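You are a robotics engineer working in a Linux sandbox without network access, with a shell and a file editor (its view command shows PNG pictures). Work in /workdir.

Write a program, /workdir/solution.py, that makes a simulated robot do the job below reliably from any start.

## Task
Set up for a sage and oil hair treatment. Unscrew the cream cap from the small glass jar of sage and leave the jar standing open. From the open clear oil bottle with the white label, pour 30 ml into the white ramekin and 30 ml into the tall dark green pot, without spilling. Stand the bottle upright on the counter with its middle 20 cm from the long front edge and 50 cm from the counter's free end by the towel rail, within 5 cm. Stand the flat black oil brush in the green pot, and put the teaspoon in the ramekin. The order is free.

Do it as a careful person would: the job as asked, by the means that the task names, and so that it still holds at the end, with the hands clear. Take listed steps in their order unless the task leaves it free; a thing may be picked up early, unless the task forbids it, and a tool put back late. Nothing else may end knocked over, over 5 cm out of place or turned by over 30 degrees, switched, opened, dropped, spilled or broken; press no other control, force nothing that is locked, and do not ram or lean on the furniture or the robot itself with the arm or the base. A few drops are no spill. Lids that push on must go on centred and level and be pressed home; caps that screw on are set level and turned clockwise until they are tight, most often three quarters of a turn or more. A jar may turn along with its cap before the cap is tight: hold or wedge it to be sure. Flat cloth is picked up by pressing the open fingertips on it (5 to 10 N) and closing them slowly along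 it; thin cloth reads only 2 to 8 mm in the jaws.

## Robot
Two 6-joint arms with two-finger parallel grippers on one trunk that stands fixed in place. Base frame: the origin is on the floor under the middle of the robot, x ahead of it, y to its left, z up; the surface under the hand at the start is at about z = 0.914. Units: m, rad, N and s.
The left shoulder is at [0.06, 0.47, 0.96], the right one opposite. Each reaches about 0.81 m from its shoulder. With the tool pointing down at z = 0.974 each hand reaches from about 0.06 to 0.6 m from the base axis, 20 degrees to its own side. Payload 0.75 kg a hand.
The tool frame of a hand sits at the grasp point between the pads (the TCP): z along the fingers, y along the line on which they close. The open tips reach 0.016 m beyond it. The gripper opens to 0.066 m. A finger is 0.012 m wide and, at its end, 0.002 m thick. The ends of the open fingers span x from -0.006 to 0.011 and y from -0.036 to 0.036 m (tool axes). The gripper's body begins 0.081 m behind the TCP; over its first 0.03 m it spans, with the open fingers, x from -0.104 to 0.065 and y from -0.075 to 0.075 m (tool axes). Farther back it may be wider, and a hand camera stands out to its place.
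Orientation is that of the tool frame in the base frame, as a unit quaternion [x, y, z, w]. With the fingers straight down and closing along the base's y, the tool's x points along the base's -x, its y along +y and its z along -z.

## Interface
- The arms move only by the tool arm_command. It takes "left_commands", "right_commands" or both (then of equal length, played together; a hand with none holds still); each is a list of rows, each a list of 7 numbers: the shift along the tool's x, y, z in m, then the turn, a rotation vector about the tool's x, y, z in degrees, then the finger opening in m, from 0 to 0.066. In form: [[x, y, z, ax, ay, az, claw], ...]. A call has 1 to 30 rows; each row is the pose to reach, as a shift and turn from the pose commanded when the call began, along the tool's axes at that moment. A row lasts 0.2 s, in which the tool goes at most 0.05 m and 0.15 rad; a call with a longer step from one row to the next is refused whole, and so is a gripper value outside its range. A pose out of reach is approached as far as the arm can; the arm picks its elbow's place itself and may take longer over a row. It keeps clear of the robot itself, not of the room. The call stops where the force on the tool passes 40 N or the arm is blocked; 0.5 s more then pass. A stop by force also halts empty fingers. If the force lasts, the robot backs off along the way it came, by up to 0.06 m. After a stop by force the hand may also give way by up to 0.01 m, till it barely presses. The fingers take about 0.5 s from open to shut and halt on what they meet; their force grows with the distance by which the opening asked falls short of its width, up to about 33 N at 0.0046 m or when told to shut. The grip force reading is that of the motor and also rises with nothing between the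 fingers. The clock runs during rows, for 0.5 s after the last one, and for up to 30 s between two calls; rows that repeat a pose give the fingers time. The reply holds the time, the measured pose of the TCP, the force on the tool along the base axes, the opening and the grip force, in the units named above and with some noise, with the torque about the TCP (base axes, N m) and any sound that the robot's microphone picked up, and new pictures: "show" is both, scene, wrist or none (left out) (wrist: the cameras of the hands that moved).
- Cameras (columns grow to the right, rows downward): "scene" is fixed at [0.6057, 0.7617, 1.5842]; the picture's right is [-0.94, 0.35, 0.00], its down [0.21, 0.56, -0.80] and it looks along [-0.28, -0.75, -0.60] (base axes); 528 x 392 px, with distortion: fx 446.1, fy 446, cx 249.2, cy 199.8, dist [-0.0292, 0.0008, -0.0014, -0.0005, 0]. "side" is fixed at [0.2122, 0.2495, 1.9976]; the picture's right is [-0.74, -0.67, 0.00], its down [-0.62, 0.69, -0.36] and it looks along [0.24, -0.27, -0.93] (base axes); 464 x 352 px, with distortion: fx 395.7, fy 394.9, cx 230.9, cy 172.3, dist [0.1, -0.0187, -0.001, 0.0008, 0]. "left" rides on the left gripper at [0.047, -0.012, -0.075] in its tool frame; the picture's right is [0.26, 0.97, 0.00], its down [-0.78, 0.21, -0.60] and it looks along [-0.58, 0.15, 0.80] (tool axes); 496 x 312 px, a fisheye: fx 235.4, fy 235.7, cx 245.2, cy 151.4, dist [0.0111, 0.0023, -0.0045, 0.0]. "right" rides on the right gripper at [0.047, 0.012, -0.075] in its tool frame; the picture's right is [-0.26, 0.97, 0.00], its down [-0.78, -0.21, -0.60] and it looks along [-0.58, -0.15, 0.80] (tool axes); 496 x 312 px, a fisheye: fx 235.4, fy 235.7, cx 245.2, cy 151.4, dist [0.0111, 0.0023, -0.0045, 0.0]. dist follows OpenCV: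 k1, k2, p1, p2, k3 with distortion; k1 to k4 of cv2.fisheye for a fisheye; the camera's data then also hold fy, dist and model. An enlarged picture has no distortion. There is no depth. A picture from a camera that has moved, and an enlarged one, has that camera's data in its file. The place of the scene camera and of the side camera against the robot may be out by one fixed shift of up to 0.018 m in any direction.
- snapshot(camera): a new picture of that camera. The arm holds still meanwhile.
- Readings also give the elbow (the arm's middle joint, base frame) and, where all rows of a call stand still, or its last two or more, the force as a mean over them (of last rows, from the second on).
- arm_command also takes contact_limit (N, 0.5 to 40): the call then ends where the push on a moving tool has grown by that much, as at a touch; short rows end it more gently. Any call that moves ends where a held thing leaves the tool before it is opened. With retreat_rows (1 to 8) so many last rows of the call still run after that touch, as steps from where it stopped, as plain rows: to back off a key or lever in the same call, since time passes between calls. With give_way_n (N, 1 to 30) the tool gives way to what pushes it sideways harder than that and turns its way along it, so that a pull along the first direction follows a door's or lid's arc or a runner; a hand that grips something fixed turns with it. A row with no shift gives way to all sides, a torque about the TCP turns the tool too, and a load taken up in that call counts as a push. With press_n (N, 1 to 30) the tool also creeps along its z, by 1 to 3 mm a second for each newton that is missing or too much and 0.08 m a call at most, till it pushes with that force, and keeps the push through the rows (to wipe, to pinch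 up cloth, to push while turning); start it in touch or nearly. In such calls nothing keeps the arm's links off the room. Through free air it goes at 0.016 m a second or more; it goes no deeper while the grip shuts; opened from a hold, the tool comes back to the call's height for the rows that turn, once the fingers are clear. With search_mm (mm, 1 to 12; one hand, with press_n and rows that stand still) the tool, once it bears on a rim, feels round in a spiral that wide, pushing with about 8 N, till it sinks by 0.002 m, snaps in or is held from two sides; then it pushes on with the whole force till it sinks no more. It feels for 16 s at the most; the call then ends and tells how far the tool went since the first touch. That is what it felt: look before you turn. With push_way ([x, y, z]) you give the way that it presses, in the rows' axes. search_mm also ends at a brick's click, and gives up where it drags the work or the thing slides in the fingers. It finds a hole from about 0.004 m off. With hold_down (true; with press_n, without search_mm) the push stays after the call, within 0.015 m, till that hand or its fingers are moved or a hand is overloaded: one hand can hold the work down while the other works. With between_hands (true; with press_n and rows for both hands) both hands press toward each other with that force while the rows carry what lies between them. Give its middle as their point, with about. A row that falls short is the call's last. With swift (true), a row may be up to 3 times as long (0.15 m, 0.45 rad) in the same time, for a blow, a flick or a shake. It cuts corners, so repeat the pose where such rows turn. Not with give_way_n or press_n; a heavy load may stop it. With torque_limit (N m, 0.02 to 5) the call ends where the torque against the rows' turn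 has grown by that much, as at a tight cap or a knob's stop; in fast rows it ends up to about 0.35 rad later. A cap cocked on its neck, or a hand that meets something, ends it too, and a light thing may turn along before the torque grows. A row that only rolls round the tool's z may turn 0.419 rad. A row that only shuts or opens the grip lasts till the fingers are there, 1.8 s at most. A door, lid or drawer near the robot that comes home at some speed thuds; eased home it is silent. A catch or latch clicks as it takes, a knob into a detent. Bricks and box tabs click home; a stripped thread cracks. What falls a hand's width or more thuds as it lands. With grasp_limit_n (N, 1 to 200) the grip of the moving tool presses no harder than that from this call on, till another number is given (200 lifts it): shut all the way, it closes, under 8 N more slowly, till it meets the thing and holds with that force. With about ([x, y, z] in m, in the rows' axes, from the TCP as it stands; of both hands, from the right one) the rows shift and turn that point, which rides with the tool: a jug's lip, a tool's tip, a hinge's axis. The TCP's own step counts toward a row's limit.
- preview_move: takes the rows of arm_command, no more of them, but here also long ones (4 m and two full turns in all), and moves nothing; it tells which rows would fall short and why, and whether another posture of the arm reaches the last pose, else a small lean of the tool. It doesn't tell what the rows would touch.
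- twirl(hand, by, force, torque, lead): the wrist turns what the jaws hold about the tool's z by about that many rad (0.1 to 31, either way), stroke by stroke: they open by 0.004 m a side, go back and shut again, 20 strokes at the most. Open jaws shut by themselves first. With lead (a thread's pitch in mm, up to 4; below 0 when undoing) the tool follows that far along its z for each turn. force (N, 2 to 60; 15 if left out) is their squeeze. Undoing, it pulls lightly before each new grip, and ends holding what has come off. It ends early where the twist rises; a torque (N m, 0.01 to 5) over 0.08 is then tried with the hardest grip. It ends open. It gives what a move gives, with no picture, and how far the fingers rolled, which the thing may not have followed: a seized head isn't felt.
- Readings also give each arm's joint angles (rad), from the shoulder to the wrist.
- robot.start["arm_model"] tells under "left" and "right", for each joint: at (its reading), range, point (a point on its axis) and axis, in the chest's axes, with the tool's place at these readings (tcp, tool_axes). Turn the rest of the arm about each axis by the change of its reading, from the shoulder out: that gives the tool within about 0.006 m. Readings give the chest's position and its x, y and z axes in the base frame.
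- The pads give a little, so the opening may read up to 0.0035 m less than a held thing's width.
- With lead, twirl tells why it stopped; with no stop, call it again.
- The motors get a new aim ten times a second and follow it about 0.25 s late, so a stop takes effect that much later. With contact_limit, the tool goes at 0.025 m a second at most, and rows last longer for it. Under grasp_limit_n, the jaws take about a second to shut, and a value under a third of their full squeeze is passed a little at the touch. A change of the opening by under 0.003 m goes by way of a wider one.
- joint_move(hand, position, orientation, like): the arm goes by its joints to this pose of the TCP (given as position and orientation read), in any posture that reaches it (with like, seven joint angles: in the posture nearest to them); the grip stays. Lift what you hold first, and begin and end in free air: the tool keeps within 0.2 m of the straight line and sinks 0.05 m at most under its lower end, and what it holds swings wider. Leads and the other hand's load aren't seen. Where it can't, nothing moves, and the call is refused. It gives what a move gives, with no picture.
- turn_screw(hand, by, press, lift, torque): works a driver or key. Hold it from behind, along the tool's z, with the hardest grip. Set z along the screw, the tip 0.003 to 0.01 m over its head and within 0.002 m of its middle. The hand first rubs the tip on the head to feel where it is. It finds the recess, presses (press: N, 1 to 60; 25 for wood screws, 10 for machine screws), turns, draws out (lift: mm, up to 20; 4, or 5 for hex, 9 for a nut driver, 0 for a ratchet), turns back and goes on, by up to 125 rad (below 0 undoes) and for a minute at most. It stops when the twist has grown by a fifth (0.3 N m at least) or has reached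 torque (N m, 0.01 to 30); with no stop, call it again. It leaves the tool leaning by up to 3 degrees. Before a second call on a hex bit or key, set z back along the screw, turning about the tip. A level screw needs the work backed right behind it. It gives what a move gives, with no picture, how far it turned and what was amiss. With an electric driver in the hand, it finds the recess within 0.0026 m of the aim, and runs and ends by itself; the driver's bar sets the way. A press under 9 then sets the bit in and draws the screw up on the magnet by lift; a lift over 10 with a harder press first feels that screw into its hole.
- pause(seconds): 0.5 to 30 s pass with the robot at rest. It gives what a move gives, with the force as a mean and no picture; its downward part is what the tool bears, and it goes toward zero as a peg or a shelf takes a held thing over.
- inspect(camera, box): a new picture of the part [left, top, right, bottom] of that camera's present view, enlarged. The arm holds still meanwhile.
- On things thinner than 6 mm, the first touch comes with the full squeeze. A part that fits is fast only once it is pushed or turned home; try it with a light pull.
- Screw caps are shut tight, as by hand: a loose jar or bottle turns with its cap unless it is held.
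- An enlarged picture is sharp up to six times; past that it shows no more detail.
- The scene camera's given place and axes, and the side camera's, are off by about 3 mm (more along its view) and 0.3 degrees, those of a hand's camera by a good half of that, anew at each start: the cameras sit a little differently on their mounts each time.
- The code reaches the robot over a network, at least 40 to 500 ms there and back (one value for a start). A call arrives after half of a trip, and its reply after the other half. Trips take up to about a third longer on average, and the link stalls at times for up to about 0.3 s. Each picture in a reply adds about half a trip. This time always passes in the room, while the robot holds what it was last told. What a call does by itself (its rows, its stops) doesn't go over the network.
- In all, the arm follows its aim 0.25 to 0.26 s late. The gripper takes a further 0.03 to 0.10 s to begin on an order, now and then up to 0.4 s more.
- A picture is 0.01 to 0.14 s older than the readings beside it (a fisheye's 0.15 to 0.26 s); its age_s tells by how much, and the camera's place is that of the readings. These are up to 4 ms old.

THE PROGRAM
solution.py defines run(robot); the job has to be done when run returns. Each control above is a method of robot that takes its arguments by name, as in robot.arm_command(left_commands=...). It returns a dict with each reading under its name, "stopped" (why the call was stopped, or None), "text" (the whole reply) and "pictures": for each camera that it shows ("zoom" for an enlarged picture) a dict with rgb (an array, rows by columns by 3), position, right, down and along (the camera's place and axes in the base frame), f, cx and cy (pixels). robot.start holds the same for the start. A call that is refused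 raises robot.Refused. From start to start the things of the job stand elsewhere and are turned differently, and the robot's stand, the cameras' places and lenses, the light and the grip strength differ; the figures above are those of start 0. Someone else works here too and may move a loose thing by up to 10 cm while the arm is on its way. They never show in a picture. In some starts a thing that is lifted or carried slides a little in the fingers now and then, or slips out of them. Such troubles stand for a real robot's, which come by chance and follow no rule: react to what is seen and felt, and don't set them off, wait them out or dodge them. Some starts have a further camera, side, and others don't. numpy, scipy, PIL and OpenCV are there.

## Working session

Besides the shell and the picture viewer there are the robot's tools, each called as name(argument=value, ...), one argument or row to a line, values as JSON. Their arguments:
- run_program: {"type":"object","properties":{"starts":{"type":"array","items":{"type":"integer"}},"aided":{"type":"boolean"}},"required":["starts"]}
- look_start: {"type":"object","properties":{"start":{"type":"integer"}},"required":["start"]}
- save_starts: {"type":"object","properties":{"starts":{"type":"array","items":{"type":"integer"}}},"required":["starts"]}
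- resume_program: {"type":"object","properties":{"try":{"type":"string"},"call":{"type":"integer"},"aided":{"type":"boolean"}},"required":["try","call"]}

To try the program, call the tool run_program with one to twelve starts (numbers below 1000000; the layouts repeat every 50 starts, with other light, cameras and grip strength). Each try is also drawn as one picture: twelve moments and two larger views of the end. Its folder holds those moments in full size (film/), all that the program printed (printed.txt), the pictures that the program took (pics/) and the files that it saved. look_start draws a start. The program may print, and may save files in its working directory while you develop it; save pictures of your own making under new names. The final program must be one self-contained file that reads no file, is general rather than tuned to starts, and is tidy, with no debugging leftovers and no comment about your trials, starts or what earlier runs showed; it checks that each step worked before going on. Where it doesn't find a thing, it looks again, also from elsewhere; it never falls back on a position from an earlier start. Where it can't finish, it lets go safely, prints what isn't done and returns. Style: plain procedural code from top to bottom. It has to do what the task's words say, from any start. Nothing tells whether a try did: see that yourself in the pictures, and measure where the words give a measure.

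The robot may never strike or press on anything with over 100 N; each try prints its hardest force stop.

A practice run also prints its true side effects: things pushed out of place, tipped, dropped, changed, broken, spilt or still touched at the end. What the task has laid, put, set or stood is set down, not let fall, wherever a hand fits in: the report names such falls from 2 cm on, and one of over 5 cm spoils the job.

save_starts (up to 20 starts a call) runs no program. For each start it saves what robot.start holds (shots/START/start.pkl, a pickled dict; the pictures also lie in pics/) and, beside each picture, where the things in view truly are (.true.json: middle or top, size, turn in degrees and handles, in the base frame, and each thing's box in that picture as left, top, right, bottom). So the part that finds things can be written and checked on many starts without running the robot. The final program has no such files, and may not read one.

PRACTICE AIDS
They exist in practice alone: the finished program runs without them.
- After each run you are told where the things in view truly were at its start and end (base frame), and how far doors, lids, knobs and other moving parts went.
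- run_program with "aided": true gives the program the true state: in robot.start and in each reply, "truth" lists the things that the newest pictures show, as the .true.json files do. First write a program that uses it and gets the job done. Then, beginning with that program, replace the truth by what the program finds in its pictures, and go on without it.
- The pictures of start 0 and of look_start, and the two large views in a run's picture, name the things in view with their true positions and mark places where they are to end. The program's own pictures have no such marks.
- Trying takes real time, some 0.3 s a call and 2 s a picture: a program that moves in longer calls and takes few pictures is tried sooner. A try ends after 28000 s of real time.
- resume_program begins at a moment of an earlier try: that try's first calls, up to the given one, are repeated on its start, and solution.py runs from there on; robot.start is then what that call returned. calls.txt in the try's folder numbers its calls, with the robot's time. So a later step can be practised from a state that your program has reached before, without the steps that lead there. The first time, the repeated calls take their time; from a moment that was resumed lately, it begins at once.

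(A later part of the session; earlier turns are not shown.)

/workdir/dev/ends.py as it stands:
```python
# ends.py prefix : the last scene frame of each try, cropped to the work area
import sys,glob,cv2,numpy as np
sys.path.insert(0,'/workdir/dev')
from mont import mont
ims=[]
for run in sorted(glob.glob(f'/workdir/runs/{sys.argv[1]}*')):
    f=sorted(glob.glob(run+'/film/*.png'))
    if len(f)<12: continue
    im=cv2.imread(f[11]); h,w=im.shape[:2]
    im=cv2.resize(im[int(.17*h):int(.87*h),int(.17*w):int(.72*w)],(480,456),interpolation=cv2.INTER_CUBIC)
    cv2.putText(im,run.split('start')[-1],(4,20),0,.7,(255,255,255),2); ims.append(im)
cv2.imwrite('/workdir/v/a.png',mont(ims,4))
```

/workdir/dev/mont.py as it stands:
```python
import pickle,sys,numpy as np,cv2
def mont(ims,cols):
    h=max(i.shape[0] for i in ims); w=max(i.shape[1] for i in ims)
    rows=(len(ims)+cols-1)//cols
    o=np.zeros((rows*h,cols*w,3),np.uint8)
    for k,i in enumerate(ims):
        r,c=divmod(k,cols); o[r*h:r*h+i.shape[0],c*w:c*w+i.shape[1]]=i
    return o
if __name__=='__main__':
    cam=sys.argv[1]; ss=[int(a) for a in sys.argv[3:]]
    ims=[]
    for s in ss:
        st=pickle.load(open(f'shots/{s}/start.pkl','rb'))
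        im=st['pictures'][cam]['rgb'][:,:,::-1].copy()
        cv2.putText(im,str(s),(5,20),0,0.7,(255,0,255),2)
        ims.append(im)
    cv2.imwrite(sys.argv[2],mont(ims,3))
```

run_program(
  starts=[635,636,637,638,639,640,641,642,643,644,645,646],
)

```text
start 635: the program ran to its end; ended at 847 s after 477 calls; force stops 0; side effects: none; picture: runs/036_start635/film.png
truly, at the start (base frame, m): sage jar middle [0.452, -0.283, 0.961], turned -94.0 degrees; coconut oil bottle middle [0.559, -0.142, 0.984], turned -67.0 degrees; oil dish middle [0.532, -0.049, 0.937], turned 87.0 degrees; brush pot middle [0.524, 0.078, 0.964], turned -6.0 degrees; counter front top [0.485, -0.5, 0.914], turned -180.0 degrees; oil brush middle [0.55, 0.193, 0.918], turned -9.0 degrees; teaspoon middle [0.389, -0.096, 0.921], turned -114.0 degrees; spice jar lid middle [0.452, -0.283, 1.005], turned -94.0 degrees
truly, at the end (base frame, m): sage jar middle [0.452, -0.282, 0.961], turned -85.0 degrees; coconut oil bottle middle [0.549, -0.226, 0.984], turned 116.0 degrees; oil dish middle [0.532, -0.049, 0.937], turned 87.0 degrees; brush pot middle [0.524, 0.078, 0.964], turned -6.0 degrees; counter front top [0.485, -0.5, 0.914], turned -180.0 degrees; oil brush middle [0.526, 0.055, 1.013], turned 96.0 degrees; teaspoon middle [0.548, -0.018, 0.957], turned -120.0 degrees; spice jar lid middle [0.527, -0.315, 0.922], turned 172.0 degrees
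truly, parts that move: black clip lever turns from 0 (shut) to 34 (open) degrees: -0 at the start, -0 to -0 on the way, -0 at the end; pink clip lever turns from 0 (shut) to 34 (open) degrees: -0 at the start, -0 to -0 on the way, -0 at the end; teal clip lever turns from 0 (shut) to 34 (open) degrees: -0 at the start, -0 to -0 on the way, -0 at the end; top end chest drawer slides from 0 (shut) to 455 (open) mm: 0 at the start, 0 to 0 on the way, 0 at the end; curling iron clamp turns from 0 (shut) to 24 (open) degrees: -0 at the start, -0 to -0 on the way, -0 at the end; brown claw clip wing turns from 0 (shut) to 58 (open) degrees: -0 at the start, -0 to -0 on the way, -0 at the end; curling iron dial turns from 0 (shut) to 240 (open) degrees: 0 at the start, 0 to 0 on the way, 0 at the end
Poured, by the level in the bottle: 29.0 ml into the ramekin, 29.3 ml into the pot.
All done.

start 636: the program ran to its end; ended at 923 s after 736 calls; force stops 0; side effects: none; picture: runs/036_start636/film.png
truly, at the start (base frame, m): sage jar middle [0.426, -0.216, 0.961], turned 32.0 degrees; coconut oil bottle middle [0.502, -0.201, 0.984], turned -73.0 degrees; oil dish middle [0.563, -0.018, 0.937], turned -29.0 degrees; brush pot middle [0.473, 0.126, 0.964], turned 158.0 degrees; counter front top [0.435, -0.45, 0.914], turned -180.0 degrees; oil brush middle [0.449, 0.245, 0.918], turned 15.0 degrees; teaspoon middle [0.356, -0.081, 0.921], turned -28.0 degrees; spice jar lid middle [0.426, -0.216, 1.005], turned 32.0 degrees
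truly, at the end (base frame, m): sage jar middle [0.424, -0.215, 0.961], turned 21.0 degrees; coconut oil bottle middle [0.511, -0.171, 0.984], turned -94.0 degrees; oil dish middle [0.563, -0.018, 0.937], turned -29.0 degrees; brush pot middle [0.473, 0.126, 0.964], turned 158.0 degrees; counter front top [0.435, -0.45, 0.914], turned -180.0 degrees; oil brush middle [0.474, 0.103, 1.013], turned 93.0 degrees; teaspoon middle [0.557, 0.015, 0.956], turned -79.0 degrees
truly, parts that move: black clip lever turns from 0 (shut) to 34 (open) degrees: -0 at the start, -0 to -0 on the way, -0 at the end; pink clip lever turns from 0 (shut) to 34 (open) degrees: -0 at the start, -0 to -0 on the way, -0 at the end; teal clip lever turns from 0 (shut) to 34 (open) degrees: -0 at the start, -0 to -0 on the way, -0 at the end; brown claw clip wing turns from 0 (shut) to 58 (open) degrees: -0 at the start, -0 to -0 on the way, -0 at the end; curling iron clamp turns from 0 (shut) to 24 (open) degrees: -0 at the start, -0 to -0 on the way, -0 at the end; second end chest drawer slides from 0 (shut) to 455 (open) mm: 0 at the start, 0 to 0 on the way, 0 at the end; curling iron dial turns from 0 (shut) to 240 (open) degrees: 0 at the start, 0 to 0 on the way, 0 at the end; top end chest drawer slides from 0 (shut) to 455 (open) mm: 0 at the start, 0 to 0 on the way, 0 at the end
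While trying to pour 30 ml into the ramekin: the bottle has shifted in the fingers.
While trying to pour 30 ml into the pot: the bottle has shifted in the fingers.
The right hand cannot be drawn back: a straight move is out of reach.
Poured, by the level in the bottle: 29.6 ml into the ramekin, 30.6 ml into the pot.
All done.

start 637: the program ran to its end; ended at 772 s after 426 calls; force stops 0; side effects: none; picture: runs/036_start637/film.png
truly, at the start (base frame, m): sage jar middle [0.465, -0.243, 0.961], turned -70.0 degrees; coconut oil bottle middle [0.462, -0.052, 0.984], turned 180.0 degrees; oil dish middle [0.511, 0.073, 0.937], turned -88.0 degrees; brush pot middle [0.326, 0.161, 0.964], turned -168.0 degrees; counter front top [0.385, -0.4, 0.914], turned -180.0 degrees; oil brush middle [0.423, 0.282, 0.918], turned 172.0 degrees; teaspoon middle [0.325, -0.033, 0.921], turned -65.0 degrees; spice jar lid middle [0.465, -0.243, 1.005], turned -70.0 degrees; hair lock middle [0.71, -0.461, 1.213]; hair lock middle [0.71, -0.472, 1.214]; hair lock middle [0.71, -0.45, 1.213]; hair lock middle [0.71, -0.439, 1.208]; hair lock middle [0.71, -0.483, 1.218]; hair lock middle [0.71, -0.493, 1.222]; hair lock middle [0.71, -0.428, 1.212]; hair lock middle [0.71, -0.417, 1.217]
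truly, at the end (base frame, m): sage jar middle [0.465, -0.241, 0.961], turned -70.0 degrees; coconut oil bottle middle [0.446, -0.122, 0.984], turned 148.0 degrees; oil dish middle [0.511, 0.073, 0.937], turned -88.0 degrees; brush pot middle [0.326, 0.161, 0.964], turned -168.0 degrees; counter front top [0.385, -0.4, 0.914], turned -180.0 degrees; oil brush middle [0.347, 0.171, 1.013], turned -155.0 degrees; teaspoon middle [0.506, 0.044, 0.955], turned 81.0 degrees; spice jar lid middle [0.306, -0.212, 0.922], turned -95.0 degrees
truly, parts that move: pink clip lever turns from 0 (shut) to 34 (open) degrees: -0 at the start, -0 to -0 on the way, -0 at the end; black clip lever turns from 0 (shut) to 34 (open) degrees: -0 at the start, -0 to -0 on the way, -0 at the end; teal clip lever turns from 0 (shut) to 34 (open) degrees: -0 at the start, -0 to -0 on the way, -0 at the end; brown claw clip wing turns from 0 (shut) to 58 (open) degrees: -0 at the start, -0 to -0 on the way, -0 at the end; curling iron clamp turns from 0 (shut) to 24 (open) degrees: -0 at the start, -0 to -0 on the way, -0 at the end; curling iron dial turns from 0 (shut) to 240 (open) degrees: 0 at the start, 0 to 0 on the way, 0 at the end; second end chest drawer slides from 0 (shut) to 455 (open) mm: 0 at the start, 0 to 0 on the way, 0 at the end; top end chest drawer slides from 0 (shut) to 455 (open) mm: 0 at the start, 0 to 0 on the way, 0 at the end
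Poured, by the level in the bottle: 30.9 ml into the ramekin, 34.5 ml into the pot.
All done.

start 638: the program ran to its end; ended at 854 s after 575 calls; force stops 0; side effects: none; picture: runs/036_start638/film.png
truly, at the start (base frame, m): sage jar middle [0.346, -0.3, 0.961], turned -81.0 degrees; coconut oil bottle middle [0.44, -0.179, 0.984], turned 62.0 degrees; oil dish middle [0.514, -0.08, 0.937], turned -83.0 degrees; brush pot middle [0.393, 0.138, 0.964], turned -92.0 degrees; counter front top [0.385, -0.5, 0.914], turned -180.0 degrees; oil brush middle [0.291, 0.119, 0.918], turned 96.0 degrees; teaspoon middle [0.341, -0.09, 0.921], turned 164.0 degrees; spice jar lid middle [0.346, -0.3, 1.005], turned -81.0 degrees; pink clip lever middle [0.62, -0.35, 0.929], turned to -0.0 degrees (shut 0.0, open 34.0); elastic hair tie middle [0.634, -0.441, 0.916]; hair lock middle [0.71, -0.507, 1.224]; hair lock middle [0.71, -0.517, 1.217]; hair lock middle [0.71, -0.528, 1.212]; sectioning clip middle [0.62, -0.35, 0.922], turned -172.0 degrees; hair lock middle [0.71, -0.539, 1.208]; hair lock middle [0.71, -0.55, 1.213]
truly, at the end (base frame, m): sage jar middle [0.345, -0.3, 0.961], turned -82.0 degrees; coconut oil bottle middle [0.444, -0.223, 0.984], turned -11.0 degrees; oil dish middle [0.514, -0.08, 0.937], turned -83.0 degrees; brush pot middle [0.393, 0.138, 0.964], turned -92.0 degrees; counter front top [0.385, -0.5, 0.914], turned -180.0 degrees; oil brush middle [0.39, 0.115, 1.013], turned 81.0 degrees; teaspoon middle [0.523, -0.045, 0.957], turned -100.0 degrees
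truly, parts that move: pink clip lever turns from 0 (shut) to 34 (open) degrees: -0 at the start, -0 to -0 on the way, -0 at the end; black clip lever turns from 0 (shut) to 34 (open) degrees: -0 at the start, -0 to -0 on the way, -0 at the end; teal clip lever turns from 0 (shut) to 34 (open) degrees: -0 at the start, -0 to -0 on the way, -0 at the end; curling iron clamp turns from 0 (shut) to 24 (open) degrees: -0 at the start, -0 to -0 on the way, -0 at the end; curling iron dial turns from 0 (shut) to 240 (open) degrees: 0 at the start, 0 to 0 on the way, 0 at the end; brown claw clip wing turns from 0 (shut) to 58 (open) degrees: -0 at the start, -0 to -0 on the way, -0 at the end; top end chest drawer slides from 0 (shut) to 455 (open) mm: 0 at the start, 0 to 0 on the way, 0 at the end
While trying to pour 30 ml into the pot: the bottle has shifted in the fingers.
The right hand cannot be drawn back: OpenCV(4.12.0) /io/opencv/modules/imgproc/src/imgwarp.cpp:1703: error: (-215:Assertion failed) !_map1.empty() in function 'remap'
.
Poured, by the level in the bottle: 29.0 ml into the ramekin, 34.5 ml into the pot.
All done.

start 639: the program ran to its end; ended at 1040 s after 702 calls; force stops 0; side effects: none; picture: runs/036_start639/film.png
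truly, at the start (base frame, m): sage jar middle [0.595, -0.327, 0.961], turned 129.0 degrees; coconut oil bottle middle [0.531, -0.172, 0.984], turned 61.0 degrees; oil dish middle [0.616, 0.003, 0.937], turned -170.0 degrees; brush pot middle [0.536, 0.127, 0.964], turned -130.0 degrees; counter front top [0.485, -0.45, 0.914], turned -180.0 degrees; oil brush middle [0.445, 0.226, 0.918], turned 6.0 degrees; teaspoon middle [0.437, -0.03, 0.921], turned 162.0 degrees; spice jar lid middle [0.595, -0.327, 1.005], turned 129.0 degrees
truly, at the end (base frame, m): sage jar middle [0.594, -0.328, 0.961], turned 130.0 degrees; coconut oil bottle middle [0.552, -0.179, 0.984], turned -41.0 degrees; oil dish middle [0.616, 0.003, 0.937], turned -170.0 degrees; brush pot middle [0.536, 0.127, 0.964], turned -130.0 degrees; counter front top [0.485, -0.45, 0.914], turned -180.0 degrees; oil brush middle [0.536, 0.104, 1.013], turned 93.0 degrees; teaspoon middle [0.645, -0.02, 0.957], turned 117.0 degrees; spice jar lid middle [0.41, -0.266, 0.922], turned 99.0 degrees
truly, parts that move: black clip lever turns from 0 (shut) to 34 (open) degrees: -0 at the start, -0 to -0 on the way, -0 at the end; pink clip lever turns from 0 (shut) to 34 (open) degrees: -0 at the start, -0 to -0 on the way, -0 at the end; teal clip lever turns from 0 (shut) to 34 (open) degrees: -0 at the start, -0 to -0 on the way, -0 at the end; brown claw clip wing turns from 0 (shut) to 58 (open) degrees: -0 at the start, -0 to -0 on the way, -0 at the end; top end chest drawer slides from 0 (shut) to 455 (open) mm: 0 at the start, 0 to 0 on the way, 0 at the end; curling iron clamp turns from 0 (shut) to 24 (open) degrees: -0 at the start, -0 to -0 on the way, -0 at the end; curling iron dial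 turns from 0 (shut) to 240 (open) degrees: 0 at the start, 0 to 0 on the way, 0 at the end; second end chest drawer slides from 0 (shut) to 455 (open) mm: 0 at the start, 0 to 0 on the way, 0 at the end
While trying to put the teaspoon in the ramekin: the spoon slipped out of the fingers.
While trying to put the teaspoon in the ramekin: the fingers missed the spoon.
While trying to put the teaspoon in the ramekin: the fingers missed the spoon.
While trying to put the teaspoon in the ramekin: the fingers missed the spoon.
Poured, by the level in the bottle: 29.8 ml into the ramekin, 28.8 ml into the pot.
All done.

start 640: the program ran to its end; ended at 730 s after 435 calls; force stops 0; side effects: none; picture: runs/036_start640/film.png
truly, at the start (base frame, m): sage jar middle [0.443, -0.292, 0.961], turned -171.0 degrees; coconut oil bottle middle [0.5, -0.17, 0.984], turned -39.0 degrees; oil dish middle [0.54, -0.008, 0.937], turned -82.0 degrees; brush pot middle [0.382, 0.119, 0.964], turned 21.0 degrees; counter front top [0.435, -0.45, 0.914], turned -180.0 degrees; oil brush middle [0.399, 0.233, 0.918], turned 157.0 degrees; teaspoon middle [0.419, -0.006, 0.921], turned 54.0 degrees; spice jar lid middle [0.443, -0.292, 1.005], turned -171.0 degrees
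truly, at the end (base frame, m): sage jar middle [0.444, -0.295, 0.961], turned -173.0 degrees; coconut oil bottle middle [0.498, -0.171, 0.984], turned 4.0 degrees; oil dish middle [0.54, -0.008, 0.937], turned -82.0 degrees; brush pot middle [0.382, 0.119, 0.964], turned 21.0 degrees; counter front top [0.435, -0.45, 0.914], turned -180.0 degrees; oil brush middle [0.403, 0.128, 1.013], turned -158.0 degrees; teaspoon middle [0.511, 0.006, 0.956], turned -20.0 degrees; spice jar lid middle [0.357, -0.321, 0.922], turned 136.0 degrees
truly, parts that move: black clip lever turns from 0 (shut) to 34 (open) degrees: -0 at the start, -0 to -0 on the way, -0 at the end; pink clip lever turns from 0 (shut) to 34 (open) degrees: -0 at the start, -0 to -0 on the way, -0 at the end; teal clip lever turns from 0 (shut) to 34 (open) degrees: -0 at the start, -0 to -0 on the way, -0 at the end; brown claw clip wing turns from 0 (shut) to 58 (open) degrees: -0 at the start, -0 to -0 on the way, -0 at the end; curling iron clamp turns from 0 (shut) to 24 (open) degrees: -0 at the start, -0 to -0 on the way, -0 at the end; top end chest drawer slides from 0 (shut) to 455 (open) mm: 0 at the start, 0 to 0 on the way, 0 at the end
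Poured, by the level in the bottle: 29.8 ml into the ramekin, 29.3 ml into the pot.
All done.

start 641: the program ran to its end; ended at 619 s after 431 calls; force stops 0; side effects: none; picture: runs/036_start641/film.png
truly, at the start (base frame, m): sage jar middle [0.472, -0.358, 0.961], turned 58.0 degrees; coconut oil bottle middle [0.511, -0.2, 0.984], turned 103.0 degrees; oil dish middle [0.53, -0.084, 0.937], turned -60.0 degrees; brush pot middle [0.415, 0.077, 0.964], turned 93.0 degrees; counter front top [0.435, -0.5, 0.914], turned 180.0 degrees; oil brush middle [0.44, 0.172, 0.918], turned 163.0 degrees; teaspoon middle [0.368, -0.132, 0.921], turned 115.0 degrees; spice jar lid middle [0.472, -0.358, 1.005], turned 58.0 degrees
truly, at the end (base frame, m): sage jar middle [0.474, -0.356, 0.961], turned 58.0 degrees; coconut oil bottle middle [0.5, -0.224, 0.984], turned 131.0 degrees; oil dish middle [0.53, -0.084, 0.937], turned -60.0 degrees; brush pot middle [0.415, 0.077, 0.964], turned 93.0 degrees; counter front top [0.435, -0.5, 0.914], turned 180.0 degrees; oil brush middle [0.438, 0.078, 1.013], turned -177.0 degrees; teaspoon middle [0.536, -0.053, 0.956], turned -96.0 degrees
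truly, parts that move: black clip lever turns from 0 (shut) to 34 (open) degrees: -0 at the start, -0 to -0 on the way, -0 at the end; pink clip lever turns from 0 (shut) to 34 (open) degrees: -0 at the start, -0 to -0 on the way, -0 at the end; teal clip lever turns from 0 (shut) to 34 (open) degrees: -0 at the start, -0 to -0 on the way, -0 at the end; top end chest drawer slides from 0 (shut) to 455 (open) mm: 0 at the start, 0 to 0 on the way, 0 at the end; curling iron clamp turns from 0 (shut) to 24 (open) degrees: -0 at the start, -0 to -0 on the way, -0 at the end; brown claw clip wing turns from 0 (shut) to 58 (open) degrees: -0 at the start, -0 to -0 on the way, -0 at the end; second end chest drawer slides from 0 (shut) to 455 (open) mm: 0 at the start, 0 to 0 on the way, 0 at the end; curling iron dial turns from 0 (shut) to 240 (open) degrees: 0 at the start, 0 to 0 on the way, 0 at the end
Poured, by the level in the bottle: 28.6 ml into the ramekin, 29.8 ml into the pot.
All done.

start 642: the program ran to its end; ended at 743 s after 454 calls; force stops 0; side effects: none; picture: runs/036_start642/film.png
truly, at the start (base frame, m): sage jar middle [0.413, -0.343, 0.961], turned -12.0 degrees; coconut oil bottle middle [0.486, -0.143, 0.984], turned -35.0 degrees; oil dish middle [0.547, -0.013, 0.937], turned -65.0 degrees; brush pot middle [0.475, 0.122, 0.964], turned 70.0 degrees; counter front top [0.435, -0.45, 0.914], turned -180.0 degrees; oil brush middle [0.389, 0.22, 0.918], turned -5.0 degrees; teaspoon middle [0.329, 0.052, 0.921], turned -115.0 degrees; spice jar lid middle [0.413, -0.343, 1.005], turned -12.0 degrees
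truly, at the end (base frame, m): sage jar middle [0.412, -0.339, 0.961], turned -22.0 degrees; coconut oil bottle middle [0.498, -0.181, 0.984], turned -25.0 degrees; oil dish middle [0.547, -0.013, 0.937], turned -65.0 degrees; brush pot middle [0.475, 0.122, 0.964], turned 70.0 degrees; counter front top [0.435, -0.45, 0.914], turned -180.0 degrees; oil brush middle [0.475, 0.099, 1.013], turned 89.0 degrees; teaspoon middle [0.571, 0.01, 0.956], turned -140.0 degrees
truly, parts that move: black clip lever turns from 0 (shut) to 34 (open) degrees: -0 at the start, -0 to -0 on the way, -0 at the end; pink clip lever turns from 0 (shut) to 34 (open) degrees: -0 at the start, -0 to -0 on the way, -0 at the end; teal clip lever turns from 0 (shut) to 34 (open) degrees: -0 at the start, -0 to -0 on the way, -0 at the end; brown claw clip wing turns from 0 (shut) to 58 (open) degrees: -0 at the start, -0 to -0 on the way, -0 at the end; curling iron clamp turns from 0 (shut) to 24 (open) degrees: -0 at the start, -0 to -0 on the way, -0 at the end; top end chest drawer slides from 0 (shut) to 455 (open) mm: 0 at the start, 0 to 0 on the way, 0 at the end; curling iron dial turns from 0 (shut) to 240 (open) degrees: 0 at the start, 0 to 0 on the way, 0 at the end
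Poured, by the level in the bottle: 31.1 ml into the ramekin, 29.4 ml into the pot.
All done.

start 643: the program ran to its end; ended at 905 s after 511 calls; force stops 0; side effects: none; picture: runs/036_start643/film.png
truly, at the start (base frame, m): sage jar middle [0.458, -0.196, 0.961], turned 163.0 degrees; coconut oil bottle middle [0.486, -0.016, 0.984], turned 130.0 degrees; oil dish middle [0.408, 0.118, 0.937], turned -125.0 degrees; brush pot middle [0.534, 0.175, 0.964], turned -105.0 degrees; counter front top [0.435, -0.4, 0.914], turned -180.0 degrees; oil brush middle [0.385, 0.275, 0.918], turned -179.0 degrees; teaspoon middle [0.365, -0.04, 0.921], turned 104.0 degrees; spice jar lid middle [0.458, -0.196, 1.005], turned 163.0 degrees
truly, at the end (base frame, m): sage jar middle [0.459, -0.199, 0.961], turned 152.0 degrees; coconut oil bottle middle [0.496, -0.125, 0.984], turned 131.0 degrees; oil dish middle [0.408, 0.118, 0.937], turned -125.0 degrees; brush pot middle [0.534, 0.175, 0.964], turned -105.0 degrees; counter front top [0.435, -0.4, 0.914], turned -180.0 degrees; oil brush middle [0.543, 0.154, 1.013], turned 113.0 degrees; teaspoon middle [0.389, 0.089, 0.957], turned 60.0 degrees; spice jar lid middle [0.356, -0.211, 0.922], turned 111.0 degrees
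truly, parts that move: pink clip lever turns from 0 (shut) to 34 (open) degrees: -0 at the start, -0 to -0 on the way, -0 at the end; black clip lever turns from 0 (shut) to 34 (open) degrees: -0 at the start, -0 to -0 on the way, -0 at the end; teal clip lever turns from 0 (shut) to 34 (open) degrees: -0 at the start, -0 to -0 on the way, -0 at the end; brown claw clip wing turns from 0 (shut) to 58 (open) degrees: -0 at the start, -0 to -0 on the way, -0 at the end; top end chest drawer slides from 0 (shut) to 455 (open) mm: 0 at the start, 0 to 0 on the way, 0 at the end; curling iron clamp turns from 0 (shut) to 24 (open) degrees: -0 at the start, -0 to -0 on the way, -0 at the end; curling iron dial turns from 0 (shut) to 240 (open) degrees: 0 at the start, 0 to 0 on the way, 0 at the end; second end chest drawer slides from 0 (shut) to 455 (open) mm: 0 at the start, 0 to 0 on the way, 0 at the end
Poured, by the level in the bottle: 28.6 ml into the ramekin, 30.5 ml into the pot.
All done.

start 644: the program ran to its end; ended at 664 s after 435 calls; force stops 0; side effects: none; picture: runs/036_start644/film.png
truly, at the start (base frame, m): sage jar middle [0.514, -0.239, 0.961], turned 138.0 degrees; coconut oil bottle middle [0.45, -0.14, 0.984], turned -180.0 degrees; oil dish middle [0.442, -0.018, 0.937], turned 112.0 degrees; brush pot middle [0.448, 0.094, 0.964], turned 80.0 degrees; counter front top [0.385, -0.45, 0.914], turned -180.0 degrees; oil brush middle [0.343, 0.205, 0.918], turned 91.0 degrees; teaspoon middle [0.295, -0.148, 0.921], turned 90.0 degrees; spice jar lid middle [0.514, -0.239, 1.005], turned 138.0 degrees; hair lock middle [0.71, -0.489, 1.208]; hair lock middle [0.71, -0.478, 1.212]; hair lock middle [0.71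, -0.467, 1.217]; hair lock middle [0.71, -0.5, 1.213]; hair lock middle [0.71, -0.511, 1.213]; hair lock middle [0.71, -0.457, 1.224]; hair lock middle [0.71, -0.522, 1.214]; hair lock middle [0.71, -0.533, 1.218]
truly, at the end (base frame, m): sage jar middle [0.516, -0.235, 0.961], turned 150.0 degrees; coconut oil bottle middle [0.445, -0.168, 0.984], turned 102.0 degrees; oil dish middle [0.442, -0.018, 0.937], turned 113.0 degrees; brush pot middle [0.448, 0.094, 0.964], turned 80.0 degrees; counter front top [0.385, -0.45, 0.914], turned -180.0 degrees; oil brush middle [0.449, 0.071, 1.013], turned 93.0 degrees; teaspoon middle [0.481, 0.0, 0.96], turned -160.0 degrees; spice jar lid middle [0.303, -0.168, 0.922], turned 110.0 degrees
truly, parts that move: black clip lever turns from 0 (shut) to 34 (open) degrees: -0 at the start, -0 to -0 on the way, -0 at the end; pink clip lever turns from 0 (shut) to 34 (open) degrees: -0 at the start, -0 to -0 on the way, -0 at the end; teal clip lever turns from 0 (shut) to 34 (open) degrees: -0 at the start, -0 to -0 on the way, -0 at the end; brown claw clip wing turns from 0 (shut) to 58 (open) degrees: -0 at the start, -0 to -0 on the way, -0 at the end; curling iron clamp turns from 0 (shut) to 24 (open) degrees: -0 at the start, -0 to -0 on the way, -0 at the end; curling iron dial turns from 0 (shut) to 240 (open) degrees: 0 at the start, 0 to 0 on the way, 0 at the end; second end chest drawer slides from 0 (shut) to 455 (open) mm: 0 at the start, 0 to 0 on the way, 0 at the end; top end chest drawer slides from 0 (shut) to 455 (open) mm: 0 at the start, 0 to 0 on the way, 0 at the end
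Poured, by the level in the bottle: 28.5 ml into the ramekin, 29.3 ml into the pot.
All done.

start 645: the program ran to its end; ended at 763 s after 544 calls; force stops 0; side effects: none; picture: runs/036_start645/film.png
truly, at the start (base frame, m): sage jar middle [0.609, -0.328, 0.961], turned -43.0 degrees; coconut oil bottle middle [0.535, -0.249, 0.984], turned -143.0 degrees; oil dish middle [0.544, -0.008, 0.937], turned -151.0 degrees; brush pot middle [0.487, 0.125, 0.964], turned -4.0 degrees; counter front top [0.485, -0.45, 0.914], turned -180.0 degrees; oil brush middle [0.491, 0.264, 0.918], turned -166.0 degrees; teaspoon middle [0.405, -0.017, 0.921], turned 119.0 degrees; spice jar lid middle [0.609, -0.328, 1.005], turned -43.0 degrees
truly, at the end (base frame, m): sage jar middle [0.605, -0.331, 0.961], turned -54.0 degrees; coconut oil bottle middle [0.549, -0.174, 0.984], turned 117.0 degrees; oil dish middle [0.544, -0.008, 0.937], turned -151.0 degrees; brush pot middle [0.487, 0.125, 0.964], turned -4.0 degrees; counter front top [0.485, -0.45, 0.914], turned -180.0 degrees; oil brush middle [0.51, 0.128, 1.013], turned -174.0 degrees; teaspoon middle [0.585, -0.016, 0.96], turned -178.0 degrees; spice jar lid middle [0.407, -0.264, 0.922], turned -77.0 degrees
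truly, parts that move: black clip lever turns from 0 (shut) to 34 (open) degrees: -0 at the start, -0 to -0 on the way, -0 at the end; pink clip lever turns from 0 (shut) to 34 (open) degrees: -0 at the start, -0 to -0 on the way, -0 at the end; teal clip lever turns from 0 (shut) to 34 (open) degrees: -0 at the start, -0 to -0 on the way, -0 at the end; brown claw clip wing turns from 0 (shut) to 58 (open) degrees: -0 at the start, -0 to -0 on the way, -0 at the end; top end chest drawer slides from 0 (shut) to 455 (open) mm: 0 at the start, 0 to 0 on the way, 0 at the end; curling iron clamp turns from 0 (shut) to 24 (open) degrees: -0 at the start, -0 to -0 on the way, -0 at the end; curling iron dial turns from 0 (shut) to 240 (open) degrees: 0 at the start, 0 to 0 on the way, 0 at the end; second end chest drawer slides from 0 (shut) to 455 (open) mm: 0 at the start, 0 to 0 on the way, 0 at the end
While trying to pour 30 ml into the pot: the bottle has shifted in the fingers.
While trying to put the teaspoon in the ramekin: the spoon has been moved.
Poured, by the level in the bottle: 33.6 ml into the ramekin, 28.5 ml into the pot.
All done.

start 646: the program ran to its end; ended at 853 s after 595 calls; force stops 0; side effects: none; picture: runs/036_start646/film.png
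truly, at the start (base frame, m): sage jar middle [0.411, -0.182, 0.961], turned -39.0 degrees; coconut oil bottle middle [0.492, -0.174, 0.984], turned -153.0 degrees; oil dish middle [0.547, -0.053, 0.937], turned 83.0 degrees; brush pot middle [0.527, 0.217, 0.964], turned 51.0 degrees; counter front top [0.435, -0.45, 0.914], turned -180.0 degrees; oil brush middle [0.406, 0.174, 0.918], turned 104.0 degrees; teaspoon middle [0.442, 0.038, 0.921], turned -174.0 degrees; spice jar lid middle [0.411, -0.182, 1.005], turned -39.0 degrees
truly, at the end (base frame, m): sage jar middle [0.412, -0.184, 0.961], turned -39.0 degrees; coconut oil bottle middle [0.501, -0.175, 0.984], turned -124.0 degrees; oil dish middle [0.46, -0.05, 0.937], turned 79.0 degrees; brush pot middle [0.527, 0.217, 0.964], turned 51.0 degrees; counter front top [0.435, -0.45, 0.914], turned -180.0 degrees; oil brush middle [0.527, 0.194, 1.013], turned 90.0 degrees; teaspoon middle [0.499, -0.052, 0.958], turned 179.0 degrees; spice jar lid middle [0.384, -0.26, 0.922], turned -97.0 degrees
truly, parts that move: black clip lever turns from 0 (shut) to 34 (open) degrees: -0 at the start, -0 to -0 on the way, -0 at the end; pink clip lever turns from 0 (shut) to 34 (open) degrees: -0 at the start, -0 to -0 on the way, -0 at the end; teal clip lever turns from 0 (shut) to 34 (open) degrees: -0 at the start, -0 to -0 on the way, -0 at the end; brown claw clip wing turns from 0 (shut) to 58 (open) degrees: -0 at the start, -0 to -0 on the way, -0 at the end; curling iron clamp turns from 0 (shut) to 24 (open) degrees: -0 at the start, -0 to -0 on the way, -0 at the end; second end chest drawer slides from 0 (shut) to 455 (open) mm: 0 at the start, 0 to 0 on the way, 0 at the end; top end chest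 drawer slides from 0 (shut) to 455 (open) mm: 0 at the start, 0 to 0 on the way, 0 at the end; curling iron dial turns from 0 (shut) to 240 (open) degrees: 0 at the start, 0 to 0 on the way, 0 at the end
Poured, by the level in the bottle: 30.4 ml into the ramekin, 28.6 ml into the pot.
All done.
```

```bash
cd /workdir && python3 dev/ends.py 036 && cp v/a.png v/ends036.png && cat dev/gauges.py && ls runs/036_start637 && head -c 1500 runs/036_start637/calls.txt
```

```text
# gauges.py prefix [from to]: the gauge pictures of plain runs, one row for each run
import glob,cv2,sys,numpy as np,os
sys.path.insert(0,'/workdir/dev')
from mont import mont
def gauges(run):
    calls=[l.split() for l in open(run+'/calls.txt')]
    shots=[int(c[0]) for c in calls if c[3] in('snapshot','inspect')]
    files=sorted([f for f in glob.glob(run+'/pics/*.png') if not os.path.basename(f).startswith('000')],key=lambda f:int(os.path.basename(f).split('_')[0]))
    F=dict(zip(shots,files))
    return [(int(calls[i+1][0]),F[int(calls[i+1][0])]) for i,c in enumerate(calls[:-1]) if c[3]=='pause' and calls[i+1][3]=='snapshot']
if __name__=='__main__':
    runs=sorted(glob.glob(f'/workdir/runs/{sys.argv[1]}*'))
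    if len(sys.argv)>2: runs=runs[int(sys.argv[2]):int(sys.argv[3])]
    rows=[]
    for run in runs:
        g=gauges(run); print(run[-3:],len(g)); ims=[]
        for n,f in g[:12]:
            im=cv2.imread(f); h,w=im.shape[:2]; im=im[:int(.85*h),w//2-(110 if 'right' in f else 75):][:,:170].copy()
            im=cv2.resize(im,(165,260)); cv2.putText(im,f'{run[-3:]}:{n}',(2,252),0,.55,(255,0,255),2); ims.append(im)
        rows+=ims+[np.zeros((260,165,3),np.uint8)]*(12-len(ims))
    cv2.imwrite('/workdir/v/a.png',mont(rows,12))
calls.txt
film
film.png
pics
printed.txt
solution.py
1 0.3 s inspect
2 0.8 s inspect
3 1.5 s inspect
4 2.1 s inspect
5 2.7 s inspect
6 3.3 s inspect
7 7.4 s arm_command
8 7.8 s snapshot
9 13.5 s arm_command
10 14.1 s snapshot
11 19.1 s arm_command
12 19.5 s snapshot
13 25.4 s arm_command
14 25.9 s snapshot
15 33.2 s arm_command
16 35.6 s arm_command
17 36.0 s snapshot
18 39.7 s arm_command
19 40.1 s snapshot
20 45.6 s arm_command
21 48.7 s arm_command
22 49.1 s snapshot
23 54.9 s arm_command
24 55.2 s snapshot
25 60.2 s arm_command
26 60.5 s snapshot
27 66.5 s arm_command
28 66.9 s snapshot
29 74.3 s arm_command
30 76.7 s arm_command
31 77.1 s snapshot
32 80.6 s arm_command
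33 81.0 s snapshot
34 86.7 s arm_command
35 87.5 s snapshot
36 88.1 s snapshot
37 92.9 s snapshot
38 93.6 s snapshot
39 99.5 s arm_command
40 100.6 s arm_command
41 101.7 s arm_command
42 102.1 s snapshot
43 111.3 s arm_command
44 112.5 s arm_command
45 112.9 s snapshot
46 114.9 s arm_command
47 117.1 s arm_command
48 118.3 s arm_command
49 119.4 s arm_command
50 120.5 s arm_command
51 121.2 s snapshot
52 123.6 s arm_command
53 124.8 s arm_command
54 127.5 s arm_command
55 129.6 s arm_command
56 132.2 s arm_command
57 133.4 s arm_command
58 133.8 s snapshot
59 134.8 s snapshot
60 135.4 s snapshot
61 142.2 s arm_command
62 143.3 s arm_command
63 143.7 s snapshot
64 144.4 s inspect
65 145.1 s inspect
66 148.3 s arm_command
67 149.4 s arm_command
68 152.2 s pause
69 152.6 s snapshot
70 155.1 s arm_command
71 156.2 s arm_command
72 156.6 s snapshot
73 157.4 s in
```

```bash
cd /workdir && cat src/e_oil.py
```

```text
# ---------------------------------------------------------------- the bottle seen from close by

WINDOW_MIDDLE, WINDOW_HALF = rad(90), rad(65)
BOTTLE_RADIUS, OIL_RADIUS = 0.0242, 0.0228
LOGO_HEIGHT, LOGO_INSIDE, LOGO_OUTSIDE = 0.0679, 0.0068, 0.0093
BOTTLE_FLOOR, LIP_RADIUS = 0.005, 0.009
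BOTTLE_INSIDE = np.array([(0.098, OIL_RADIUS), (0.106, 0.0213), (0.114, 0.0173), (0.122, 0.0093), (BOTTLE_TOP, LIP_RADIUS)])
ML_PER_METRE = 1e6 * np.pi * OIL_RADIUS ** 2


def on_wall(angles, heights, radius=BOTTLE_RADIUS):
    return np.stack(np.broadcast_arrays(radius * np.cos(angles), radius * np.sin(angles), heights), -1)


def label_edges(name, eye):
    """The edges of the label, its brown band and its ring (SOLID) and the bottle's fainter sides (PALE), from the eye."""
    def covered(angle):
        return abs(wrap(angle - WINDOW_MIDDLE)) > WINDOW_HALF + 0.05

    facing, half = np.arctan2(eye[1], eye[0]), np.arccos(min(BOTTLE_RADIUS / norm(eye[:2]), 0.9))
    heights = np.linspace(LABEL_FOOT, LABEL_TOP, 31)
    lines = [(on_wall(angle, heights), spin(2, angle)[:3, 1], SOLID)
             for angle in WINDOW_MIDDLE + np.array([-1, 1]) * WINDOW_HALF if abs(wrap(angle - facing)) < half - 0.1]
    for angle in (facing - half, facing + half):
        lines += [(on_wall(angle, part), spin(2, angle)[:3, 0], SOLID if clear and covered(angle) else PALE)
                  for part, clear in ((heights[:5], True), (heights[4:-7], False), (heights[-8:], True))]
    for angle in facing + np.arange(0.1 - half, half - 0.15, 0.05):
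        if covered(angle + 0.025):
            lines += [(on_wall(angle + np.array([0, 0.05]), z), UP, SOLID) for z in (LABEL_FOOT, BAND_FOOT, LABEL_TOP)]
    around = np.arange(16)[:, None] * np.pi / 8 + [-0.1, 0.1]
    for radius in (LOGO_INSIDE, LOGO_OUTSIDE):
        angles = WINDOW_MIDDLE + np.pi + radius * np.cos(around) / BOTTLE_RADIUS
        arcs = on_wall(angles, LOGO_HEIGHT + radius * np.sin(around))
        lines += [(arc, np.ones(3), SOLID) for arc in arcs[np.abs(wrap(angles[:, 0] - facing)) < half - 0.3]]
    return edge_points(lines, eye)


def toward_camera(picture, pose):
    """The eye in the bottle's frame, and a frame in the bottle's middle whose x points to it."""
    eye = apply(inv(pose), [picture["pose"][:3, 3]])[0]
    return eye, shift(0, 0, 0.05) @ spin(2, np.arctan2(eye[1], eye[0]))


def find_shoulder(picture, pose):
    """The pose near this one at which the bottle's shoulder and neck show, darker than what is behind, and how clearly."""
    eye, frame = toward_camera(picture, pose)
    z = np.arange(0.087, BOTTLE_TOP, 0.002)
    radius = np.interp(z, *BOTTLE_INSIDE.T) + 0.001
    slope = np.gradient(radius, z)
    half = np.arccos(np.clip((radius - slope * (z - eye[2])) / norm(eye[:2]), -1, 1))
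    sides = [on_wall(np.arctan2(eye[1], eye[0]) + side * half, z, radius) for side in (-1, 1)]
    points, normals, _ = edge_points([(side, side[1:] * [1, 1, 0], PALE) for side in sides], eye)
    moves = np.stack(combos(np.arange(-6, 7) * 0.004, np.arange(-24, 25) * 0.0015, np.arange(-2, 3) * 0.002), -1)
    poses = pose @ frame @ shift(moves) @ inv(frame)
    blue = np.log(picture["even"][..., 2] + 0.05)
    inner, outer = [sample(picture, blue, apply(poses, points + way * 0.0018 * normals))[0] for way in (-1, 1)]
    score = np.clip((outer - inner) / 0.12, -0.2, 1).mean(1) - 2 * np.abs(moves) @ [1, 0.3, 5]
    return poses[score.argmax()], score.max()


def fit_bottle(picture, pose, spread):
    """The bottle's pose in a picture from its side, and how well its edges fit.

    The spread is for shifts toward the camera, across and up, then for turns about these three ways.
    """
    bare = dict(picture, plain=2 * picture["even"], colours=np.ones_like(picture["colours"]),
                free=np.ones_like(picture["free"]))
    for scale in (1, 0.4):
        frame = toward_camera(picture, pose)[1]
        change, quality, _ = fit("bottle", [(bare, pose)], scale * np.array(spread), frame, label_edges)
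        pose = pose @ change
    return pose, quality


def fit_label(picture, pose, expected):
    """Sets the label's edges exactly on the picture's.

    Gives the pose, the share of those in view that fits and how far they were off.
    """
    spread = np.array([0.003, 0.001, 0.006, rad(0.3), rad(1.5), rad(4)])
    frame, image, first_miss = toward_camera(picture, pose)[1], np.log(picture["even"] + 0.05), None
    for reach in (0.002, 0.0014, 0.001, 0.0008, 0.0008):
        points, normals, kinds = label_edges("bottle", toward_camera(picture, pose)[0])
        points, normals = points[kinds == SOLID], normals[kinds == SOLID]
        offsets = np.linspace(-1, 1, 33) * (reach + 0.0003)
        across, seen = sample(picture, image, apply(pose, points[:, None] + offsets[:, None] * normals[:, None]))
        slope = norm(np.gradient(across, offsets, axis=1), axis=-1) * np.exp(-(offsets / reach) ** 2) + 1e-3
        found, trust = slope ** 4 @ offsets / (slope ** 4).sum(1), np.tanh(slope.max(1) / 200) * seen.all(1)
        normals = normals @ frame[:3, :3]
        jacobian = np.c_[normals, np.cross(apply(inv(frame), points), normals)]
        drift, step = untwist(inv(expected @ frame) @ pose @ frame), np.zeros(6)
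        for _ in range(4):
            weighted = jacobian.T * trust / (1 + (5 * (found - jacobian @ step) / reach) ** 2) / 0.0005 ** 2
            step = np.linalg.solve(weighted @ jacobian + np.diag(spread ** -2), weighted @ found - drift / spread ** 2)
        pose = pose @ frame @ twist(step) @ inv(frame)
        first_miss = first_miss or np.percentile(np.abs(jacobian @ step), 80)
    fitting = trust * (np.abs(found - jacobian @ step) < 0.0003)
    return pose, fitting.mean() / max(seen.all(1).mean(), 0.55), first_miss


def label_ink(angles, heights):
    """What ink on the label (1) and its absence (-0.3) speak for; 0 where the label leaves a gap."""
    across = np.abs(wrap(angles - WINDOW_MIDDLE - np.pi))
    ring = np.hypot(across * BOTTLE_RADIUS, heights - LOGO_HEIGHT)
    ink = ((heights > BAND_FOOT) & (heights < LABEL_TOP)) | ((ring > LOGO_INSIDE) & (ring < LOGO_OUTSIDE))
    text = sum((across < rad(half)) & (np.abs(heights - z) < 0.0037) for half, z in ((24, 0.0523), (47, 0.04)))
    return np.where(ink, 1.0, np.where(text, 0.5, -0.3)) * (across < np.pi - WINDOW_HALF) * (heights < LABEL_TOP)


def turn_to_label(picture, pose):
    """The bottle's pose, turned about its axis so that the label's print lies where the picture shows it."""
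    eye = toward_camera(picture, pose)[0]
    angles = np.arctan2(eye[1], eye[0]) + rad(np.arange(-64, 65, 2.0))
    heights = np.arange(0.028, 0.0975, 0.001)[:, None]
    green = sample(picture, np.log(picture["even"][..., 1] + 0.03), apply(pose, on_wall(angles, heights)))[0]
    dark = ramp(cv2.dilate(green, np.ones((9, 1)), anchor=(0, 8)) - green, 0.15, 0.65)
    turns = rad(np.arange(0, 360, 2.0))
    ink = label_ink(angles - turns[:, None, None], heights[5:-5])
    score = np.max([(ink * (dark[k:k + ink.shape[1]] - 0.45 * (ink > 0))).sum((1, 2)) for k in range(11)], 0)
    return pose @ spin(2, np.angle(np.exp(1j * turns[score > score.max() - 1]).mean()))


def window_angle(grip):
    """How far the gap in the label is from facing the hand's camera, for poses of the bottle in the tool frame."""
    return np.abs(wrap(np.arctan2(-grip[..., 2, 1], -grip[..., 2, 0]) - WINDOW_MIDDLE))


def oil_level(picture, pose, low, high):
    """How high, from low to high, the oil stands in the nearly upright bottle. None if it does not show.

    The level is an edge right across the label's gap, more amber below. The far side's brown band counts less.
    """
    eye = toward_camera(picture, pose)[0]
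    angles = np.arctan2(eye[1], eye[0]) + rad(np.arange(-55, 56, 1.0))
    angles = angles[np.abs(wrap(angles - WINDOW_MIDDLE)) < WINDOW_HALF - rad(5)]
    if len(angles) < 8:
        return None
    levels = np.arange(low - 0.001, high + 0.001, 0.0002)
    foot = apply(pose, on_wall(angles, 0.0, OIL_RADIUS))
    near = on_wall(angles, levels[:, None] + (pose[2, 3] - foot[:, 2]) / pose[2, 2], OIL_RADIUS)
    ray = near - eye
    far_height = near[..., 2] - 2 * ray[..., 2] * (near * ray)[..., :2].sum(-1) / (ray ** 2)[..., :2].sum(-1)
    wall = sample(picture, np.log(picture["even"] + 0.05), apply(pose, near))[0]
    colour = cv2.blur(np.dstack([3 * (wall[..., 0] - wall[..., 1]), wall[..., 1]]), (3, 3))
    step = -np.gradient(colour, axis=0)
    edge = 0.7 * np.tanh(norm(step, axis=-1) / 0.04) + 0.3 * np.tanh(step[..., 0] / 0.03)
    score = blur(edge * np.where(np.abs(far_height - LABEL_TOP) < 0.004, 0.7, 1), 2.5).mean(1)
    best = (score + 6 * levels).argmax()
    return levels[best] if score[best] > 0.3 else None


def read_oil(hand, picture, least, most):
    """Reads how many millilitres are left in the held bottle. What is gone counts for the vessel being filled."""
    pose = tool_pose(hand) @ S.held[hand][1]
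    level = oil_level(picture, pose, *(BOTTLE_FLOOR + np.array([least, most]) / ML_PER_METRE))
    turned = not S.filling and (inv(pose) @ turn_to_label(picture, pose))[0, 0] < 0.7
    if level is None or fit_label(picture, pose, pose)[1] < (0.92 if turned else 0.72):
        raise GiveUp("the oil's level does not show")
    left = (level - BOTTLE_FLOOR) * ML_PER_METRE
    if S.filling:
        S.poured[S.filling] += S.oil - left
    S.oil, S.filling = left, None


def outflow(tilt, seconds):
    """The millilitres that run out in this time. The flow goes with the square of what stands above the lip."""
    z = np.arange(BOTTLE_FLOOR, BOTTLE_TOP, 0.0005)
    radius, tilt = np.interp(z, *BOTTLE_INSIDE.T), np.asarray(tilt)[..., None]
    fill = np.clip((((BOTTLE_TOP - z) * np.cos(tilt) + 0.0017) / np.sin(tilt) - LIP_RADIUS) / radius, -1, 1)
    kept = 1e6 * 0.0005 * (radius ** 2 * (np.arcsin(fill) + fill * np.sqrt(1 - fill ** 2) + np.pi / 2)).sum(-1)
    excess = np.maximum(S.oil - kept, 0)
    return excess - excess / (1 + 0.0174 * (seconds + 1.25) * excess)


def tilt_for(amount):
    """The tilt, as the arm reads it, at which this many millilitres run out in the usual time."""
    tilts = rad(np.arange(60, 115, 0.1))
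    return np.interp(amount, outflow(tilts, 2.0), tilts) - S.tilt_error
```

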